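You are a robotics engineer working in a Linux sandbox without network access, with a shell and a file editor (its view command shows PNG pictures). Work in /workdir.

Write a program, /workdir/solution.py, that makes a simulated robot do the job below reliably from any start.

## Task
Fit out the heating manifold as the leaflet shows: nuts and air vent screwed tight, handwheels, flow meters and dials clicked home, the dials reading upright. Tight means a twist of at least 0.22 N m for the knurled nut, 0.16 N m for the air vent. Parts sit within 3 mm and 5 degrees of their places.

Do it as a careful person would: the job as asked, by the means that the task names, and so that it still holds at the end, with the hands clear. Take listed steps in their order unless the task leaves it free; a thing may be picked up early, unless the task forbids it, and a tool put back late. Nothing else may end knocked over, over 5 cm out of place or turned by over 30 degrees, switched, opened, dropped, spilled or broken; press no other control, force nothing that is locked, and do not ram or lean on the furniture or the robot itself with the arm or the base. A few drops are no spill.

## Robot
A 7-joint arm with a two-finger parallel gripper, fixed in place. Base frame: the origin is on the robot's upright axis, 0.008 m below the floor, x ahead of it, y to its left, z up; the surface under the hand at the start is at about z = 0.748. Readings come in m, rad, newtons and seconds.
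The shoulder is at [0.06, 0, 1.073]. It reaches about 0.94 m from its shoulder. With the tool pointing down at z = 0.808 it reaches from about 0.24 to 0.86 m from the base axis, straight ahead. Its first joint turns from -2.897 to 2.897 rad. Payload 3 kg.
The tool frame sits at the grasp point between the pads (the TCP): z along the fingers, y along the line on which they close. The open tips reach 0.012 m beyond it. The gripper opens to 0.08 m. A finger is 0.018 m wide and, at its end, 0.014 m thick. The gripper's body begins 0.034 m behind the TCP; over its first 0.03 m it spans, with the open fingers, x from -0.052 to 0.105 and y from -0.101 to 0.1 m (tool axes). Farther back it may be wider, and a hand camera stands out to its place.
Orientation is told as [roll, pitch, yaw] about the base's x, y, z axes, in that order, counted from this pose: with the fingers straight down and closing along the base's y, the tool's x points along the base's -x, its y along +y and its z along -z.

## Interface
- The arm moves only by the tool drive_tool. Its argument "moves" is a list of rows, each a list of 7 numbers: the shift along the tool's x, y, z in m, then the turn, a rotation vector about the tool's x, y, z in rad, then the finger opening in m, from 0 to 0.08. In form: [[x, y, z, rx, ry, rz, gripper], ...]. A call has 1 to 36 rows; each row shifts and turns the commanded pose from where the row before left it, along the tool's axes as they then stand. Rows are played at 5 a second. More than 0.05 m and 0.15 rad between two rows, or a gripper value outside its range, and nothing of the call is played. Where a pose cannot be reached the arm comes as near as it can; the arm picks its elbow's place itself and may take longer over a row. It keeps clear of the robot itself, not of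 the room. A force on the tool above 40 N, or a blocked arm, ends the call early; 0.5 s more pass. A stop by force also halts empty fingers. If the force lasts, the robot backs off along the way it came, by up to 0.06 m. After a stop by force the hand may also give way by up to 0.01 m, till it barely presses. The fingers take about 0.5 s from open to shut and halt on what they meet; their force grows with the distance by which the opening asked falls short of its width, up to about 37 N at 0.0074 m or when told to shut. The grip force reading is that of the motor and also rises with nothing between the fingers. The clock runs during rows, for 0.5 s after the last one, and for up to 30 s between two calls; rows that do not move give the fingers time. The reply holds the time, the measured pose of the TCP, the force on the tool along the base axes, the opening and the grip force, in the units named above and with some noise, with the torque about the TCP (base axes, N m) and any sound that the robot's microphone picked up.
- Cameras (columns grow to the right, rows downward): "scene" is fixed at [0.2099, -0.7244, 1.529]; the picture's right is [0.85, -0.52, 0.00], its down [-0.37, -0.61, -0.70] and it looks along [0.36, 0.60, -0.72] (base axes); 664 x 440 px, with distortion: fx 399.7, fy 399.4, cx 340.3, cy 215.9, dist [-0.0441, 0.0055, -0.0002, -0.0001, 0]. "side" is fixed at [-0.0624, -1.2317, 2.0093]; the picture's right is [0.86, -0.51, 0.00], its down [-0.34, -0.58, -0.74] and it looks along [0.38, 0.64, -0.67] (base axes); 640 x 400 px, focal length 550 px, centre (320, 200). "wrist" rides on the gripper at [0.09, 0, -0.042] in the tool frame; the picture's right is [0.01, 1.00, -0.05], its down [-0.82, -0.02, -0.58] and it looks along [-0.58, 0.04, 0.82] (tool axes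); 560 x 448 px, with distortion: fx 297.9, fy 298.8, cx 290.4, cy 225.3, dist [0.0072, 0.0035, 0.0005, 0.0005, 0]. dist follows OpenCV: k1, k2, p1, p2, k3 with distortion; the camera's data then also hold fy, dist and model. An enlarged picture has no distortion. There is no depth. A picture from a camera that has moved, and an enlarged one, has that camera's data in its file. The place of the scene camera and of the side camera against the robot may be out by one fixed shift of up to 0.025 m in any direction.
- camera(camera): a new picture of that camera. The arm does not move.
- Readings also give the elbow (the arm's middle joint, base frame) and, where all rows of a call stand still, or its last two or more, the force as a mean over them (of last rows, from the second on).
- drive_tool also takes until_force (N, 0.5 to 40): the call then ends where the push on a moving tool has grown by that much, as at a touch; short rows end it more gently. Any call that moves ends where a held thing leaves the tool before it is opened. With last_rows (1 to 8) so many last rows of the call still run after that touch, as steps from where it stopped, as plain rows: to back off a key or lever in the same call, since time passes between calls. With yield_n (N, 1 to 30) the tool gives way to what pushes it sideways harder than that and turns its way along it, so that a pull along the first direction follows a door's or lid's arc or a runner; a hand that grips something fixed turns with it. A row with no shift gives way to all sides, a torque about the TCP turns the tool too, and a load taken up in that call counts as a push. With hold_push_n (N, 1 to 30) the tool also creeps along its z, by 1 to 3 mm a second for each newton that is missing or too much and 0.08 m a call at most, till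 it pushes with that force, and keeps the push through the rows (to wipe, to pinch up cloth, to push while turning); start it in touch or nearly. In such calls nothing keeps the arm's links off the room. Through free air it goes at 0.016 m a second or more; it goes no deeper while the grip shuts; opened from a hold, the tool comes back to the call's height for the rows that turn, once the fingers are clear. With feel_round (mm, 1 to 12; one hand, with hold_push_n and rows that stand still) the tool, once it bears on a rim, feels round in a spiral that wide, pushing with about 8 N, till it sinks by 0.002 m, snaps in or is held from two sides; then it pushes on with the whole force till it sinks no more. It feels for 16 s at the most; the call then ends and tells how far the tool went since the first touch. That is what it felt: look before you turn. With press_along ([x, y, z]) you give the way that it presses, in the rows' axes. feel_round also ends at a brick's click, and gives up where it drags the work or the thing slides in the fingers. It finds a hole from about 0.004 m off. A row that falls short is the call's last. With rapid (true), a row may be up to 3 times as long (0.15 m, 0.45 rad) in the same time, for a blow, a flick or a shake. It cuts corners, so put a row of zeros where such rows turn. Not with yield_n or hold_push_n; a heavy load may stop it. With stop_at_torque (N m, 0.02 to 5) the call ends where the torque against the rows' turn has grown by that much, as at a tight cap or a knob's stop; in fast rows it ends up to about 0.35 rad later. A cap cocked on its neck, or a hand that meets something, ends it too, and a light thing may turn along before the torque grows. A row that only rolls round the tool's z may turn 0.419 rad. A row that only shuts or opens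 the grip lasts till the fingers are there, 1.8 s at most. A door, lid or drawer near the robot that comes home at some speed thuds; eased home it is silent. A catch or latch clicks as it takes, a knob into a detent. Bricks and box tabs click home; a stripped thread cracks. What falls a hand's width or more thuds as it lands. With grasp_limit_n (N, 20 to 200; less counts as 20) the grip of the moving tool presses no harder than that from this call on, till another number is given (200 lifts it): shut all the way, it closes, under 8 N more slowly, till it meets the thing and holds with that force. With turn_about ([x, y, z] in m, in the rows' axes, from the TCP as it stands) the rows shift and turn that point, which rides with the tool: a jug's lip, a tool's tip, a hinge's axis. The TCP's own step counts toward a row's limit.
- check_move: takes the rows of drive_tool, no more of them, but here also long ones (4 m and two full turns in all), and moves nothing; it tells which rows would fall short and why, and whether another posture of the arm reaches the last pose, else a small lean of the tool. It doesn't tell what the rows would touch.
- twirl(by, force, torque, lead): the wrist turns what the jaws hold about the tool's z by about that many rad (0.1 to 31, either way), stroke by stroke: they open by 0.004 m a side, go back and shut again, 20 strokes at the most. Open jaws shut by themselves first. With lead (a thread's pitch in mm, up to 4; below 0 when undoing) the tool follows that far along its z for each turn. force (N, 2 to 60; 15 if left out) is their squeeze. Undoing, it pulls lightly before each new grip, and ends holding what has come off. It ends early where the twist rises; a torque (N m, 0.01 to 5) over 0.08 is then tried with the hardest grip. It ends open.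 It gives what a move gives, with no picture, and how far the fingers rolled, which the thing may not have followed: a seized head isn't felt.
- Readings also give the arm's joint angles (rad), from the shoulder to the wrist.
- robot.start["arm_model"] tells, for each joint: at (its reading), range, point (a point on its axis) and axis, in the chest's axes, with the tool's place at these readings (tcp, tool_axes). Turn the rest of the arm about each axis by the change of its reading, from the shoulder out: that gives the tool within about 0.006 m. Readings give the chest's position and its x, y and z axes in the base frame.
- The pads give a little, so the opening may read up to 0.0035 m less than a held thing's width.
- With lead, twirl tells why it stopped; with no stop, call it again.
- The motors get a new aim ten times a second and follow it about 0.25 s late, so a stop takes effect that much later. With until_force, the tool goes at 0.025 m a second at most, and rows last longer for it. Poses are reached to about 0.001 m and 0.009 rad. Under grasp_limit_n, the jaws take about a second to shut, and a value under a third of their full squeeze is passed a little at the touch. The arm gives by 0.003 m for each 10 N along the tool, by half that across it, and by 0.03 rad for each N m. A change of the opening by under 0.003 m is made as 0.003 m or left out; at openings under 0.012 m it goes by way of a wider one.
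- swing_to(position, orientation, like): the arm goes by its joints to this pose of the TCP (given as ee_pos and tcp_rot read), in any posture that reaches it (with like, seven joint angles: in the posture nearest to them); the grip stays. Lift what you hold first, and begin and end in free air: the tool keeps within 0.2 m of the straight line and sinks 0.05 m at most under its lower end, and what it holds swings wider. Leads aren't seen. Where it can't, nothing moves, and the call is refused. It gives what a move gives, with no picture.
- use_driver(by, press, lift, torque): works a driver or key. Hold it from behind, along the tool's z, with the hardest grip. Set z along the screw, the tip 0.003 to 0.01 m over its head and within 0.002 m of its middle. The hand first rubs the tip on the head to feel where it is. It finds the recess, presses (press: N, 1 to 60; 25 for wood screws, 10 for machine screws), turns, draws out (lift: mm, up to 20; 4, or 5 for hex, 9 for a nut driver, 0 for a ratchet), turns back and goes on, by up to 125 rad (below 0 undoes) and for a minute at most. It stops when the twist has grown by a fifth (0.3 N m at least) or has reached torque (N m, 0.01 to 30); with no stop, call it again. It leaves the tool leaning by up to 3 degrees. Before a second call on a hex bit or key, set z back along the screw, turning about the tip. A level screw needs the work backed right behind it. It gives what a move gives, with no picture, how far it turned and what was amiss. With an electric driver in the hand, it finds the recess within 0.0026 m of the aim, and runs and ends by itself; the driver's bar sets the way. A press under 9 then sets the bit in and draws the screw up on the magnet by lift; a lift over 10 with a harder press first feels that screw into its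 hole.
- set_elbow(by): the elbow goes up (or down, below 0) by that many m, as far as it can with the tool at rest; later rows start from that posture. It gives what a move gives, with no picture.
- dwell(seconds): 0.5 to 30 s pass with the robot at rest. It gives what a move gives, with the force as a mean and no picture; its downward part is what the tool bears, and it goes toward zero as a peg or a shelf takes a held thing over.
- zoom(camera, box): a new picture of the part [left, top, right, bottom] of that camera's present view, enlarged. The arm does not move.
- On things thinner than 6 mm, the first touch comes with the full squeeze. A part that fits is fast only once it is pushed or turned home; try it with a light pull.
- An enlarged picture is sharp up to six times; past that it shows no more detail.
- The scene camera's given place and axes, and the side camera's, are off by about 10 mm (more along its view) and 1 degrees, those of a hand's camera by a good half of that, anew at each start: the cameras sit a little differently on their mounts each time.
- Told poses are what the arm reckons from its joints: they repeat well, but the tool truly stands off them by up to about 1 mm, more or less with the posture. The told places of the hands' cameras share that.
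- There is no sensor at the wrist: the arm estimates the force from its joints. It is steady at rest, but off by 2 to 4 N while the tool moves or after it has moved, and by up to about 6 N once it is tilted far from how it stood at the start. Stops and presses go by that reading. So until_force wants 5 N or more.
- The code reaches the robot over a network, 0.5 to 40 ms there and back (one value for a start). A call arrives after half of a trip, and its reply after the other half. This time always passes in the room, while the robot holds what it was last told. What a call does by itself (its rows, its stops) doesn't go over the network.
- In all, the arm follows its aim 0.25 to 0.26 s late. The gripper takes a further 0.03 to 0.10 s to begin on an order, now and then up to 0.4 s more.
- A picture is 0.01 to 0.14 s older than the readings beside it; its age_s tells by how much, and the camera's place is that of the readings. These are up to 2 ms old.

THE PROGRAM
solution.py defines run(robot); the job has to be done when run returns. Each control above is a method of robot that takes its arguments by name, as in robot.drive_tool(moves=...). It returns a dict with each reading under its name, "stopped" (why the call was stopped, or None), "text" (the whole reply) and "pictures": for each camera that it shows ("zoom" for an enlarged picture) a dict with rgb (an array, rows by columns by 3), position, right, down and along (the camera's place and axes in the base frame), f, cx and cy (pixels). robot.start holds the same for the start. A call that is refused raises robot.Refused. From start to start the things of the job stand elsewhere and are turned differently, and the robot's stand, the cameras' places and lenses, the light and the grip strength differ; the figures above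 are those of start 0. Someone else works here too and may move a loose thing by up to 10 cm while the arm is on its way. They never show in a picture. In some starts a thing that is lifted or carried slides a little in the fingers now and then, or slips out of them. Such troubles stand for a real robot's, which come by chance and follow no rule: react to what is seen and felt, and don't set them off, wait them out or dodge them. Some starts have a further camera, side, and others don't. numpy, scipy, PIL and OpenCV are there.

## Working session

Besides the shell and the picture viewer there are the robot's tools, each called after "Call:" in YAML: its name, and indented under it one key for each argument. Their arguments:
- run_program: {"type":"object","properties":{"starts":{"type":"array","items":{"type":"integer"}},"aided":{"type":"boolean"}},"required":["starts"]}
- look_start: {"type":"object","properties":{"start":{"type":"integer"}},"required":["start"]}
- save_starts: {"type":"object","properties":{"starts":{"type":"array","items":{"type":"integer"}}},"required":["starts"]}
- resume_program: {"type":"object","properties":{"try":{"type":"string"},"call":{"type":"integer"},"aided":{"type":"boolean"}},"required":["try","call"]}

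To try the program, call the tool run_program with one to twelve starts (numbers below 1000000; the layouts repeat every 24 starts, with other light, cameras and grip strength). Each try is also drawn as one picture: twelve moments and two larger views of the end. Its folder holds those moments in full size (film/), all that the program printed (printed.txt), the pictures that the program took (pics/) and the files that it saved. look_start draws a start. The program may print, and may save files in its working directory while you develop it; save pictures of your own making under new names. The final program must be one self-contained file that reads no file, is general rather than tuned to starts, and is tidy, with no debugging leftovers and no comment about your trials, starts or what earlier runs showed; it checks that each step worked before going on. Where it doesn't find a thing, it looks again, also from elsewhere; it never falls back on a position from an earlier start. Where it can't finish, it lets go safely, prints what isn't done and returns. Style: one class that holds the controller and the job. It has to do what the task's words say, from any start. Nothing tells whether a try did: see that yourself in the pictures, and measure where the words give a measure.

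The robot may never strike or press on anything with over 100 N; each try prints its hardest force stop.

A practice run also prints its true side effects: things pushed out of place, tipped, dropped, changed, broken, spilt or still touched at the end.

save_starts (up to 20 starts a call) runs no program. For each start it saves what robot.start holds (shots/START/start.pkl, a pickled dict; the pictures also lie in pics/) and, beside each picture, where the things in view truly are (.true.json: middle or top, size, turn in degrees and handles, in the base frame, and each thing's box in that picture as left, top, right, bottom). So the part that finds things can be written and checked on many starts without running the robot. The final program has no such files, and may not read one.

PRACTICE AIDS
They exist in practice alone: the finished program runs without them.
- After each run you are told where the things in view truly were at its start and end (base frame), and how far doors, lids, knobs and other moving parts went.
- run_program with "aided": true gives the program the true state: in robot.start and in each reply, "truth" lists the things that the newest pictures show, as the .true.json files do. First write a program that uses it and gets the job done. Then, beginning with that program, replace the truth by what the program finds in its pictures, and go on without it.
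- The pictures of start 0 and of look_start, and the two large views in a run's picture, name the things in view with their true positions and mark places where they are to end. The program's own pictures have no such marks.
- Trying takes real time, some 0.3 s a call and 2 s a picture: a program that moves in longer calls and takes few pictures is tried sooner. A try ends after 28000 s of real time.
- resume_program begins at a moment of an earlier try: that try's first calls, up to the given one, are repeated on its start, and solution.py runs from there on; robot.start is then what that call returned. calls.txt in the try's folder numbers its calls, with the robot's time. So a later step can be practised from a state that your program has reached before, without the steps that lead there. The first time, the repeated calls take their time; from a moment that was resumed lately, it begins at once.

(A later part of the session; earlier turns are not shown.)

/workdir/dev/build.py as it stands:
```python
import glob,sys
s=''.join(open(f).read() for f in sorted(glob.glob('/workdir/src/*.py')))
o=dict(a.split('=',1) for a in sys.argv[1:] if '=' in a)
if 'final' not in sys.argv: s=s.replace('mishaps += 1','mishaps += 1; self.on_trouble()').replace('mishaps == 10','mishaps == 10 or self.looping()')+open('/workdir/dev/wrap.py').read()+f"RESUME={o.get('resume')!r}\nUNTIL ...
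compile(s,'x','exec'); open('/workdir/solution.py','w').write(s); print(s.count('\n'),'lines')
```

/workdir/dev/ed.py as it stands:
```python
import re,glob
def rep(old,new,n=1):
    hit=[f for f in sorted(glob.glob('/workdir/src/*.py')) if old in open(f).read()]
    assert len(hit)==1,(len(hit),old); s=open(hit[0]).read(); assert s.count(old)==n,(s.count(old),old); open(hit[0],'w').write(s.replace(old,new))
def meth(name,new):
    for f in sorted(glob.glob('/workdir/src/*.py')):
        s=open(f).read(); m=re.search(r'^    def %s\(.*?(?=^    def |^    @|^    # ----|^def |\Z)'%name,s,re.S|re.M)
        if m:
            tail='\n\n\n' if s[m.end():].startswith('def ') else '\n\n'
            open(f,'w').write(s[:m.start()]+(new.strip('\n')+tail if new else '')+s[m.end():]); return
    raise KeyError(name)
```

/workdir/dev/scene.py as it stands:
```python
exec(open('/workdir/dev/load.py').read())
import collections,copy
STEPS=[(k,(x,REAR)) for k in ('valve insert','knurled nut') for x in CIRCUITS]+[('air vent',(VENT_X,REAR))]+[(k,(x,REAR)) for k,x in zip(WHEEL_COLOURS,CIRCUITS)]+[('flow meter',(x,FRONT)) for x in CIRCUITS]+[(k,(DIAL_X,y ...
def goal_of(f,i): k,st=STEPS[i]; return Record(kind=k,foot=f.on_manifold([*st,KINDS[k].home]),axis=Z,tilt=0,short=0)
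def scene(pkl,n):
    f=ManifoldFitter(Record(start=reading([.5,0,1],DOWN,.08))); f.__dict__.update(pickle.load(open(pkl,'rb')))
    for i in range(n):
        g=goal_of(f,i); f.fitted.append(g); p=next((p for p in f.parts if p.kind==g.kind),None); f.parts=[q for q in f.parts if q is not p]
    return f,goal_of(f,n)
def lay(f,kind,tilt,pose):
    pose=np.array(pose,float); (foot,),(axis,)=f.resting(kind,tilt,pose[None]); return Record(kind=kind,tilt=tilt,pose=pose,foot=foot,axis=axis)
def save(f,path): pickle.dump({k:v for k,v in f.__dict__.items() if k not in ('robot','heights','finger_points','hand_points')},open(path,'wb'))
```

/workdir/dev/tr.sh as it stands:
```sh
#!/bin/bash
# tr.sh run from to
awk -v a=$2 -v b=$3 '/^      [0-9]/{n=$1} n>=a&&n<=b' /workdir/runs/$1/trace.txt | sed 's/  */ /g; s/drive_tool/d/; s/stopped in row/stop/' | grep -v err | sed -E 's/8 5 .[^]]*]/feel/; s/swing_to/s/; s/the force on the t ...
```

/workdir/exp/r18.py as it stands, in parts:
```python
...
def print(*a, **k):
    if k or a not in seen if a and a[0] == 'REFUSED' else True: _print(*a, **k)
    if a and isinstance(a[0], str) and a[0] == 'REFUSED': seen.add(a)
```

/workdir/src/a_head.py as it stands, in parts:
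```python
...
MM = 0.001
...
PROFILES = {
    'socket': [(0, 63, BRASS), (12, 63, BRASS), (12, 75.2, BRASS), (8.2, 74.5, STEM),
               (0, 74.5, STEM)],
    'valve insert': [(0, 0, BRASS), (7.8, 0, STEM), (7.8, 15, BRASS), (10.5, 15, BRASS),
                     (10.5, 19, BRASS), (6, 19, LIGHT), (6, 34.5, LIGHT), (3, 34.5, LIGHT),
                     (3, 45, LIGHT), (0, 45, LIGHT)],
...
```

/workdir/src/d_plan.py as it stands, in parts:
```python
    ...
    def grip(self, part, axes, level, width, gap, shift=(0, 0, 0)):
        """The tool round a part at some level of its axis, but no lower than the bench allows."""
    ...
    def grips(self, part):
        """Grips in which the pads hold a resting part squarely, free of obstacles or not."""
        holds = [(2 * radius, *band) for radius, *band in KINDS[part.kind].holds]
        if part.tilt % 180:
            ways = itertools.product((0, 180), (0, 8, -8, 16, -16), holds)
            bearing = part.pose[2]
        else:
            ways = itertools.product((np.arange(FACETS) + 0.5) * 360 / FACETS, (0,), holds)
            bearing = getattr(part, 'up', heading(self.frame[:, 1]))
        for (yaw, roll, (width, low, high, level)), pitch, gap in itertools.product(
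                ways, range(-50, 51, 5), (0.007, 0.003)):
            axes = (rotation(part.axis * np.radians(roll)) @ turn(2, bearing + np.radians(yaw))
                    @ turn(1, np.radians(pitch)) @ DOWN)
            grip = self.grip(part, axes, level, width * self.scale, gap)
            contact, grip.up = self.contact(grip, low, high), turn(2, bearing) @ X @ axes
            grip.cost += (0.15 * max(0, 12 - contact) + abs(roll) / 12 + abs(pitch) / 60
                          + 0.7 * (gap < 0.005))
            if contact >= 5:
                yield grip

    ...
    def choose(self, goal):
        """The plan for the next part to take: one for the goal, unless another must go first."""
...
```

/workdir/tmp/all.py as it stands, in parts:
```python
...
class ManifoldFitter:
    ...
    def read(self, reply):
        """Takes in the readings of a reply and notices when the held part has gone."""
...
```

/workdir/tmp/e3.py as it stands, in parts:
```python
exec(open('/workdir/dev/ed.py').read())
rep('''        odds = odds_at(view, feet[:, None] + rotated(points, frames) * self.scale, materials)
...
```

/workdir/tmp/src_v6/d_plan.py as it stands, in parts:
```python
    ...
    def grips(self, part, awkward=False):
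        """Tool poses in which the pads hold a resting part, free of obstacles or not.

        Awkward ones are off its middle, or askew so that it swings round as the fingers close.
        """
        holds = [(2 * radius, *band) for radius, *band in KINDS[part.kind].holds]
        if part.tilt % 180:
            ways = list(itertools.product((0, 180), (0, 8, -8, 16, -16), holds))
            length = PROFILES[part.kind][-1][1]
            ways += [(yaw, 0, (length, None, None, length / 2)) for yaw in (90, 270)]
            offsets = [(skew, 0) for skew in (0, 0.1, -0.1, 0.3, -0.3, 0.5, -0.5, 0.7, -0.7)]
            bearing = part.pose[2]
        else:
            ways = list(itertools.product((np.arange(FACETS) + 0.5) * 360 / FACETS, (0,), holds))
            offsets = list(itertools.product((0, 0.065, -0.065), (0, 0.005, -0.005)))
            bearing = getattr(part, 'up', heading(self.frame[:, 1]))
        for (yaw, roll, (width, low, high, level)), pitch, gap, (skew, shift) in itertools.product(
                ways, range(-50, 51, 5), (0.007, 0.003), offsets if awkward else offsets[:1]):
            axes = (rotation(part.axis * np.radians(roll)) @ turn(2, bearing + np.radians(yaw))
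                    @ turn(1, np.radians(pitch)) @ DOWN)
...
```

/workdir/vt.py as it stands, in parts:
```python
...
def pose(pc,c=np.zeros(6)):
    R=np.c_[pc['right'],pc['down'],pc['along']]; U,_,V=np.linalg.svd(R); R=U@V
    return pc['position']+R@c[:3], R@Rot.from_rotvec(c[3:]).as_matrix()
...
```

Call:
resume_program:
  try: "045_start127"
  call: 475

```text
start 127: the program ran to its end; ended at 1633 s after 84 calls; force stops 0; side effects: none; picture: runs/048_start127/film.png
truly, at the start (base frame, m): valve insert middle [0.715, 0.433, 0.758], turned -28.0 degrees; valve insert middle [0.344, 0.417, 0.758], turned -123.0 degrees; valve insert middle [0.402, 0.424, 0.758], turned -129.0 degrees; knurled nut middle [0.406, 0.362, 0.743], turned -3.0 degrees; knurled nut middle [0.748, 0.334, 0.743], turned -160.0 degrees; knurled nut middle [0.439, -0.105, 0.743], turned 132.0 degrees; blue handwheel middle [0.499, 0.523, 0.746], turned -88.0 degrees; green handwheel middle [0.487, -0.045, 0.746], turned -45.0 degrees; yellow handwheel middle [0.547, -0.101, 0.746], turned -86.0 degrees; flow meter middle [0.482, -0.272, 0.747], turned -74.0 degrees; flow meter middle [0.758, 0.003, 0.747], turned 105.0 degrees; flow meter middle [0.781, -0.102, 0.747], turned -43.0 degrees; pressure gauge middle [0.749, 0.259, 0.755], turned -92.0 degrees; dial thermometer middle [0.724, 0.135, 0.755], turned 95.0 degrees; air vent middle [0.76, -0.304, 0.751], turned 106.0 degrees; meter block middle [0.634, -0.126, 0.744], turned -119.0 degrees
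truly, at the end (base frame, m): valve insert middle [0.631, 0.106, 0.817], turned -25.0 degrees; valve insert middle [0.626, 0.164, 0.817], turned -102.0 degrees; valve insert middle [0.62, 0.223, 0.817], turned -115.0 degrees; knurled nut middle [0.621, 0.223, 0.81], turned -136.0 degrees; knurled nut middle [0.631, 0.106, 0.81], turned 86.0 degrees; knurled nut middle [0.626, 0.165, 0.81], turned -48.0 degrees; blue handwheel middle [0.621, 0.223, 0.84], turned 13.0 degrees; green handwheel middle [0.626, 0.165, 0.84], turned -91.0 degrees; yellow handwheel middle [0.631, 0.106, 0.84], turned -76.0 degrees; flow meter middle [0.542, 0.216, 0.822], turned 156.0 degrees; flow meter middle [0.552, 0.099, 0.822], turned -126.0 degrees; flow meter middle [0.547, 0.158, 0.822], turned 176.0 degrees; pressure gauge middle [0.615, 0.284, 0.814], turned -85.0 degrees; dial thermometer middle [0.537, 0.277, 0.814], turned -85.0 degrees; air vent middle [0.636, 0.045, 0.822], turned -71.0 degrees; valve block middle [0.602, 0.523, 0.744], turned -60.0 degrees
|T(slip 8)ssf fitted 15 t 1633 real 142 cpu 32 yaw -85.4
```

```bash
cd /workdir && dev/tr.sh 048_start127 0 50 170 | grep -v ' s \[\|camera' | head -50; python dev/build.py resume=/workdir/tmp/s126.pkl until=7
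```

```text
STEP 14 thermometer (-122, -40) after call 0 t 0
 2 1452.7 d 2 [0. 0. 0. 0. 0. 0.] > [725.7 135.7 931.3] F [1.5, 1.5, 0.4] Mz 0.2 o 0.0568 0.0 
 3 1454.2 d 5 [-50.9 4.8 73.5 0. 0. 0. ] > [676.7 151.6 858.1] F [1.5, 1.0, -0.2] Mz 0.18 o 0.0568 0.0 
 inspect thermometer 59 moved [ 3. -22.9 -76. ] e1.03 c6.1 1
 plan thermometer [ 37.5 137.6 6.7] room 4 pitch 0 level 20.244455280207855 to (None, 0)
 5 1460.1 d 6 [ 60. 16.8 -0.2 -2.2 2.8 -137.9] > [727.2 114.6 857.7] F [1.7, 1.7, -1.6] Mz 0.12 o 0.0617 0.1 
 6 1464.7 d 20 [-0.3 -0.2 98.8 0. 0. 0. ] 10 > [727.3 115. 759. ] F [0.4, 2.5, 0.2] Mz -0.03 o 0.0617 0.0 
 7 1465.8 d 2 [0. 0. 0. 0. 0. 0.] > [727.3 114.9 758.9] F [1.3, 2.5, 0.1] Mz -0.04 o 0.0448 39.9 
 8 1467.2 d 10 [ 0.3 0.4 -172. 0. 0. 0. ] > [726.8 114.7 852.3] F [0.0, 0.5, -0.8] Mz 0.02 o 0.0 30.5 stop 5: the held thing left the tool; the commande 
 TROUBLE the thermometer slipped out of the fingers [ 58.8 139.5 118.5]
 9 1468.9 d 6 [ -0.2 0.5 -79. 0. 0. 0. ] > [726.5 114.8 931.3] F [0.4, 1.1, -0.8] Mz -0.05 o 0.0 30.8 
 11 1472.4 d 2 [0. 0. 0. 0. 0. 0.] > [ 591.9 91. 1066.4] F [0.6, 1.5, -1.8] Mz 0.09 o 0.08 0.1 
 14 1475.5 d 2 [0. 0. 0. 0. 0. 0.] > [ 565.5 420.6 1066.1] F [0.8, 1.1, 0.4] Mz -0.05 o 0.08 0.1 
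 17 1477.8 d 2 [0. 0. 0. 0. 0. 0.] > [ 406.4 397.8 1066.2] F [1.7, 1.5, 0.6] Mz 0.0 o 0.08 0.1 
 20 1480.6 d 2 [0. 0. 0. 0. 0. 0.] > [ 452.2 84.2 1066.6] F [0.8, 2.5, 0.6] Mz -0.1 o 0.08 0.0 
 23 1483.9 d 2 [0. 0. 0. 0. 0. 0.] > [ 457.7 -240.1 1066.4] F [1.8, 2.1, -0.9] Mz -0.11 o 0.08 0.1 
 26 1486.5 d 2 [0. 0. 0. 0. 0. 0.] > [ 617.9 -237.3 1066.6] F [0.2, 2.1, 0.0] Mz -0.09 o 0.08 0.1 
 survey the59 14s
 29 1510.4 d 2 [0. 0. 0. 0. 0. 0.] > [721.4 133.4 931.4] F [1.6, 0.5, 0.0] Mz 0.02 o 0.0631 0.2 
 30 1512.1 d 6 [-61.7 5.5 77.5 0. 0. 0. ] > [667.1 116.3 850.6] F [1.1, 1.5, -0.6] Mz 0.06 o 0.0631 0.0 
 inspect thermometer 59 moved [0.3 0.7 1.5] e1.01 c6.2 1
 plan thermometer [ 20.3 131.8 6.7] room 4 pitch 3 level 18.355398629868972 to (None, 0)
 32 1518.7 d 6 [57.2 -6. 3.1 0. 0. 0. ] > [721.9 133.8 850.4] F [0.5, -1.0, -0.5] Mz -0.02 o 0.0631 0.0 
 33 1523.0 d 19 [-5.4 0. 91.3 0. 0. 0. ] 10 > [721.5 133.6 758.8] F [0.8, 1.1, -0.7] Mz 0.1 o 0.0631 0.1 
 34 1524.6 d 2 [0. 0. 0. 0. 0. 0.] > [723.3 133.9 764.9] F [-1.4, -0.7, 8.7] Mz 0.01 o 0.0397 40.3 
 35 1526.9 d 9 [ 9.7 0.1 -166.1 0. 0. 0. ] > [721.3 133.6 925.4] F [0.6, 1.8, -2.1] Mz 0.04 o 0.0393 39.0 
 37 1536.2 d 9 [ -8. 0. 137. 0. 0. 0.] > [335.7 368.7 793.8] F [1.0, 0.6, -1.5] Mz 0.09 o 0.0393 38.5 
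 38 1541.0 d 25 [-2.3 0. 38.9 0. 0. 0. ] 6 > [335.4 369.4 766.2] F [0.7, -0.4, -0.4] Mz 0.11 o 0.0393 38.2 stop 21: touch
 foot [-217.6 -250.3 8.2] True
 39 1542.1 d 2 [0. 0. 0. 0. 0. 0.] > [335.4 369.4 766.2] F [0.6, -0.4, -0.4] Mz 0.11 o 0.0522 0.1 
 40 1544.4 d 9 [ 10. 0.5 -164.8 0. 0. 0. ] > [334.8 369.2 930.6] F [2.3, 0.6, -0.9] Mz -0.01 o 0.0522 0.2 
 42 1552.7 d 2 [0. 0. 0. 0. 0. 0.] > [343.2 375.8 931.1] F [0.6, 0.7, -0.6] Mz 0.04 o 0.0574 0.1 
 43 1554.7 d 7 [-65.9 4.6 101.1 0. 0. 0. ] > [304.6 322.2 830.3] F [1.7, 1.7, -0.4] Mz 0.15 o 0.0574 0.0 
 inspect thermometer 59 moved [-7.8 -0.2 4.5] e1.06 c6.3 1
 plan thermometer [-216.8 -256.8 6.7] room 5 pitch 0 level 34 to (0, 0)
 45 1557.1 d 6 [ 61.1 -9.1 -0.1 0. 0. -78.7] > [335.2 375.7 830.3] F [1.1, 0.0, -0.4] Mz 0.08 o 0.0574 0.1 
 46 1560.6 d 15 [ 0. 0. 70.3 0. 0. 0. ] 10 > [335.3 376.4 759.8] F [1.7, -0.3, 0.9] Mz 0.19 o 0.0574 0.1 
 47 1561.7 d 2 [0. 0. 0. 0. 0. 0.] > [335.3 376.4 759.8] F [1.8, -0.4, 1.0] Mz 0.2 o 0.0422 40.1 
 48 1564.2 d 10 [ 0.5 -0.1 -171.3 0. 0. 0. ] > [334.9 376.2 931.6] F [1.7, 1.9, -1.4] Mz 0.07 o 0.0422 39.1 
 50 1571.8 d 9 [-108.6 0. 65.3 0. 0. 0. ] > [338.5 372.4 804.5] F [-0.2, 0.7, -1.0] Mz 0.08 o 0.0422 39.8 
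1561 lines
```

Call:
resume_program:
  try: "045_start126"
  call: 199

```text
start 126: the program ran to its end; ended at 915 s after 72 calls; force stops 0; side effects: none; picture: runs/049_start126/film.png
truly, at the start (base frame, m): valve insert middle [0.813, 0.237, 0.772], turned 93.0 degrees; valve insert middle [0.669, 0.349, 0.772], turned -107.0 degrees; valve insert middle [0.609, 0.413, 0.772], turned -165.0 degrees; knurled nut middle [0.816, 0.343, 0.757], turned 2.0 degrees; knurled nut middle [0.519, 0.168, 0.757], turned -41.0 degrees; knurled nut middle [0.693, -0.162, 0.757], turned -43.0 degrees; blue handwheel middle [0.531, 0.307, 0.76], turned -69.0 degrees; green handwheel middle [0.7, -0.112, 0.76], turned -81.0 degrees; yellow handwheel middle [0.713, -0.281, 0.76], turned -53.0 degrees; flow meter middle [0.611, -0.334, 0.761], turned 29.0 degrees; flow meter middle [0.682, -0.344, 0.761], turned -74.0 degrees; flow meter middle [0.622, -0.184, 0.761], turned -50.0 degrees; pressure gauge middle [0.827, 0.439, 0.769], turned 129.0 degrees; dial thermometer middle [0.645, -0.411, 0.769], turned -146.0 degrees; air vent middle [0.864, -0.321, 0.765], turned -73.0 degrees
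truly, at the end (base frame, m): valve insert middle [0.747, 0.037, 0.83], turned 109.0 degrees; valve insert middle [0.739, 0.153, 0.83], turned -54.0 degrees; valve insert middle [0.743, 0.095, 0.83], turned 178.0 degrees; knurled nut middle [0.747, 0.037, 0.823], turned -77.0 degrees; knurled nut middle [0.739, 0.154, 0.823], turned 61.0 degrees; knurled nut middle [0.743, 0.096, 0.823], turned 88.0 degrees; blue handwheel middle [0.531, 0.307, 0.76], turned -69.0 degrees; green handwheel middle [0.7, -0.112, 0.76], turned -81.0 degrees; yellow handwheel middle [0.713, -0.281, 0.76], turned -53.0 degrees; flow meter middle [0.611, -0.334, 0.761], turned 29.0 degrees; flow meter middle [0.682, -0.344, 0.761], turned -74.0 degrees; flow meter middle [0.622, -0.184, 0.761], turned -50.0 degrees; pressure gauge middle [0.827, 0.439, 0.769], turned 129.0 degrees; dial thermometer middle [0.645, -0.411, 0.769], turned -146.0 degrees; air vent middle [0.751, -0.023, 0.835], turned 138.0 degrees; leaflet middle [0.944, 0.084, 0.881], turned -86.0 degrees
trouble 4 the air vent is not where it was thought to be
|Ass fitted 7 t 915 real 211 cpu 43 yaw -86.3
```

```bash
cd /workdir && cat dev/t_plan.py; dev/tr.sh 049_start126 22 60 170 | grep -v ' s \[\|camera' | head -30
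```

```text
__name__='x'
exec(open('/workdir/dev/t_feas.py').read())
for s in map(int,sys.argv[1:]):
    f=world(s); out=[];t0=time.time()
    for kind,x,y in STEPS:
        goal=Record(kind=kind,foot=f.on_manifold([x,y,KINDS[kind].home]),axis=Z,tilt=0,short=0)
        for k in range(4):
            pl=f.choose(goal)
            if not pl: out.append(f'{kind} NONE'); break
            p=pl.part; w=np.int32((p.foot-f.origin)@f.frame/MM)[:2]; f.parts=[q for q in f.parts if q is not p]
            if pl.grip.room<4 or p.kind!=kind: out.append(f"{kind[:3]}:{p.kind[:3]}{'' if pl.place.target is goal else '>'+str(pl.place.target.tilt)} r{pl.grip.room} p{np.degrees(np.arccos(-pl.grip.axes[2,2])):.0f}{w}")
            if p.kind==kind: break
            sh=(f.spots[0]-p.foot)*[1,1,0]; p.foot=p.foot+sh; p.pose=p.pose+sh; f.parts.append(p)
        f.fitted.append(goal)
    print(s,'%.1fs'%(time.time()-t0),' | '.join(out),flush=True)
 23 698.8 d 2 [0. 0. 0. 0. 0. 0.] > [ 729.9 -306.2 1079.8] F [0.1, -0.6, -0.7] Mz -0.11 o 0.0798 0.1 
 survey air90 blu flo99 flo99 flo99 gre pre the yel 21s
 26 730.4 d 2 [0. 0. 0. 0. 0. 0.] > [ 899.7 -214.8 944.8] F [-1.3, 1.1, 0.4] Mz -0.53 o 0.0718 0.0 
 27 732.2 d 6 [-87.7 -3.7 48.8 0. 0. 0. ] > [ 864.1 -213.2 851.1] F [0.0, -0.5, 0.6] Mz -0.15 o 0.0718 0.1 
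 inspect air vent 90 moved [-0. 0.2 0.1] e1.07 c3.3 9
 plan air vent [355. 173.6 16. ] room 3 pitch 40 level 28.649361376759288 to (None, 0)
 29 742.4 d 5 [27.3 3.4 22.7 0. 0. 0. ] > [ 899.5 -214.1 851.6] F [-0.2, 0.4, 0.3] Mz -0.3 o 0.0718 0.2 
 30 746.3 d 17 [-53.6 0.8 63.3 0. 0. 0. ] 10 > [ 899.5 -213.6 768. ] F [-0.8, 0.1, 0.6] Mz -0.19 o 0.0718 0.0 
 31 748.1 d 2 [0. 0. 0. 0. 0. 0.] > [ 899.8 -212.8 768.2] F [-0.6, 0.3, 1.2] Mz -0.21 o 0.055 44.0 
 32 750.6 d 10 [ 114. -2.7 -134.9 0. 0. 0. ] > [ 899.8 -211.7 945.1] F [-0.2, 0.5, -1.6] Mz -0.37 o 0.055 44.1 
 36 759.8 d 10 [-91.4 1.4 108.1 0. 0. 0. ] > [ 486.8 -112.3 803. ] F [1.9, 1.9, 0.0] Mz -0.03 o 0.055 43.4 
 37 765.2 d 25 [-25.2 0.4 29.8 0. 0. 0. ] 6 > [ 487.1 -113.1 768.3] F [2.8, 3.1, 0.9] Mz -0.03 o 0.055 44.1 stop 25: touch
 foot [ 179.2 -257. 16.1] True
 38 766.3 d 2 [0. 0. 0. 0. 0. 0.] > [ 487.1 -113.1 768.3] F [2.9, 3.0, 0.9] Mz -0.02 o 0.068 0.0 
 39 768.8 d 10 [ 114.5 -2.1 -134.3 0. 0. 0. ] > [ 486.7 -112.8 944.3] F [2.6, 2.0, -0.6] Mz -0.38 o 0.068 0.0 
 41 772.7 d 2 [0. 0. 0. 0. 0. 0.] > [ 497.2 -120.1 945. ] F [-1.8, 0.8, -1.3] Mz -0.05 o 0.045 0.1 
 42 774.4 d 6 [-80.5 -2.2 57.5 0. 0. 0. ] > [ 501.9 -126.6 846.3] F [-1.1, 0.6, -0.1] Mz 0.05 o 0.045 0.0 
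 inspect air vent 90 moved [-4.8 -5.9 -0. ] e1.10 c3.9 9
 plan air vent [ 184.9 -262.3 16. ] room 5 pitch 50 level 40 to (0, 0)
 44 776.3 d 3 [ 5.1 -5.4 5.8 -0.6 0. 0.5] > [ 492.2 -126.1 846.2] F [-0.4, 2.4, -0.1] Mz 0.11 o 0.045 0.0 
 45 780.0 d 16 [-61.2 0. 51.4 0. 0. 0. ] 10 > [ 492.1 -126.8 766.2] F [-1.8, 2.1, 0.8] Mz 0.22 o 0.045 0.1 
 46 781.1 d 2 [0. 0. 0. 0. 0. 0.] > [ 492.2 -126.9 766.3] F [-1.0, 1.9, 1.1] Mz 0.29 o 0.0302 44.0 
 47 783.6 d 10 [ 136.5 -0.5 -114.8 0. 0. 0. ] > [ 492. -126.6 944.7] F [-1.2, 1.9, -1.2] Mz 0.04 o 0.0302 44.2 
 49 790.8 d 9 [77.9 0. 92.9 0. 0. 0. ] > [ 487.3 -112.3 823.7] F [-1.7, 0.6, -1.8] Mz 0.0 o 0.0302 43.5 
 50 796.3 d 25 [25.1 0. 29.9 0. 0. 0. ] 6 > [ 487.4 -112.6 787.6] F [-2.2, 0.6, 1.7] Mz -0.01 o 0.0302 43.9 stop 25: touch
 foot [ 196.3 -237.5 -1.1] True
 51 797.4 d 2 [0. 0. 0. 0. 0. 0.] > [ 487.4 -112.6 787.6] F [-2.0, 0.9, 1.4] Mz 0.0 o 0.0432 0.0 
 52 799.7 d 9 [-101. 0. -120.4 0. 0. 0. ] > [ 487.3 -112.6 945.1] F [-1.9, 0.9, -0.6] Mz -0.1 o 0.0432 0.0 
 54 806.2 d 2 [0. 0. 0. 0. 0. 0.] > [ 486.8 -111.7 944.9] F [0.2, 1.1, 0.2] Mz -0.15 o 0.0461 0.0 
 55 807.9 d 6 [-47.9 -6.5 94. 0. 0. 0. ] > [ 527.7 -137.3 850.5] F [0.8, 2.0, -0.5] Mz -0.15 o 0.0461 0.1 
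```

```bash
cd /workdir && cat > dev/t_plan2.py <<'E'
exec(open('/workdir/dev/scene.py').read())
for run in sorted(glob.glob('runs/'+sys.argv[1]+'_*')):
    f,_=scene(run+'/state0.pkl',0); out=[];t0=time.time()
    for i,(kind,st) in enumerate(STEPS):
        goal=goal_of(f,i)
        for k in range(4):
            pl=f.choose(goal)
            if not pl: out.append(f'{kind} NONE'); break
            p=pl.part; w=np.int32((p.foot-f.origin)@f.frame/MM)[:2]; f.parts=[q for q in f.parts if q is not p]
            if pl.room<4 or p.kind!=kind: out.append(f"{kind[:3]}:{p.kind[:3]}{'' if pl.place.target is goal else '>'+str(pl.place.target.tilt)} r{pl.room} p{np.degrees(np.arccos(-pl.grip.axes[2,2])):.0f}{w}")
            if p.kind==kind: break
            sh=(f.spots[0]-p.foot)*[1,1,0]; p.foot=p.foot+sh; p.pose=p.pose+sh; f.parts.append(p)
        f.fitted.append(goal)
    print(run[5:],'%.1fs'%(time.time()-t0),' | '.join(out),flush=True)
E
(timeout 560 python dev/t_plan2.py 024 > tmp/o1.txt 2>&1 &) ; timeout 560 python dev/t_plan2.py 044 > tmp/o2.txt 2>&1; sleep 20; cat tmp/o1.txt tmp/o2.txt
```

```text
024_start50 32.8s blu:blu>0 r3 p10[-93 105] | flo:flo>None r0 p33[375 173]
024_start51 32.3s val:flo>None r0 p15[ 68 135]
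024_start52 19.4s 
024_start53 14.0s flo:flo>None r3 p16[195 184]
024_start54 14.1s air:air>None r2 p22[449 138] | gre:gre r3 p0[203 -17]
024_start55 14.8s 
024_start56 17.0s yel:pre>None r4 p30[ 35 102] | yel:pre>None r2 p25[ 51 106]
024_start57 16.8s val:flo>None r0 p9[ 32 140]
024_start58 16.5s 
024_start59 24.8s knu:knu>0 r2 p5[ -8 114]
024_start72 15.1s flo:flo>None r3 p26[ 76 158]
024_start97 18.8s 
044_start36 23.4s val:flo>None r0 p6[ 82 133] | the:the>0 r3 p10[-31 101]
044_start37 17.6s air:air>0 r3 p17[205 141]
044_start38 21.7s pre:pre>0 r3 p30[-72  91] | the:the>0 r3 p25[37 93]
044_start39 22.4s flo:flo>None r3 p9[87 89] | flo:flo>None r3 p8[310 116] | flo:flo>None r3 p16[210 129]
044_start40 23.0s air:flo>None r4 p26[117 144]
044_start41 19.8s 
044_start42 16.8s 
044_start43 22.5s val:flo>None r0 p25[ 63 107] | the:the r3 p0[-26 110]
044_start44 14.1s 
044_start45 25.5s val:flo>None r0 p1[ 62 132] | the:the>0 r3 p25[-44  94]
044_start46 21.1s 
044_start47 23.9s val:flo>None r0 p15[ 45 152]
```

```bash
cd /workdir && cat > tmp/e1.py <<'E'
exec(open('/workdir/dev/ed.py').read())
rep('''            ways = itertools.product((0, 180), (0, 8, -8, 16, -16), holds)
            bearing = part.pose[2]
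''','''            ways = list(itertools.product((0, 180), (0, 8, -8, 16, -16), holds))
            bearing, half = part.pose[2], PROFILES[part.kind][-1][1] / 2
            if abs(part.tilt - 90) < 20:    # lying about level, it can be held end to end too
                ways += [(yaw, 0, (2 * half, half - 4, half + 4, half)) for yaw in (90, 270)]
''')
E
python tmp/e1.py; (timeout 560 python dev/t_plan2.py 024 > tmp/o1.txt 2>&1 &) ; timeout 560 python dev/t_plan2.py 044 > tmp/o2.txt 2>&1; sleep 10; cat tmp/o1.txt tmp/o2.txt | grep 'r[0-9]'; python dev/build.py
```

```text
024_start50 40.7s blu:blu>0 r3 p10[-93 105] | flo:the>None r4 p15[292 180]
024_start51 31.6s flo:flo>None r3 p10[ 68 135]
024_start54 17.4s air:air>None r2 p22[449 138] | gre:gre r3 p0[203 -17]
024_start56 19.4s yel:pre>None r4 p30[ 35 102] | yel:pre>None r2 p25[ 51 106]
024_start59 26.7s knu:knu>0 r2 p5[ -8 114]
024_start72 15.5s flo:flo>None r3 p26[ 76 158]
044_start36 24.7s gre:flo>None r3 p0[ 82 133] | the:the>0 r3 p10[-31 101]
044_start38 25.7s pre:pre>0 r3 p30[-72  91] | the:the>0 r3 p25[37 93]
044_start39 27.3s flo:flo>None r3 p9[87 89]
044_start40 29.1s air:flo>None r4 p26[117 144]
044_start43 24.9s val:flo>None r0 p25[ 63 107] | the:the r3 p0[-26 110]
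044_start45 27.0s val:flo>None r0 p1[ 62 132] | the:the>0 r3 p25[-44  94]
044_start47 22.0s flo:flo>None r3 p20[ 45 152]
1563 lines
```

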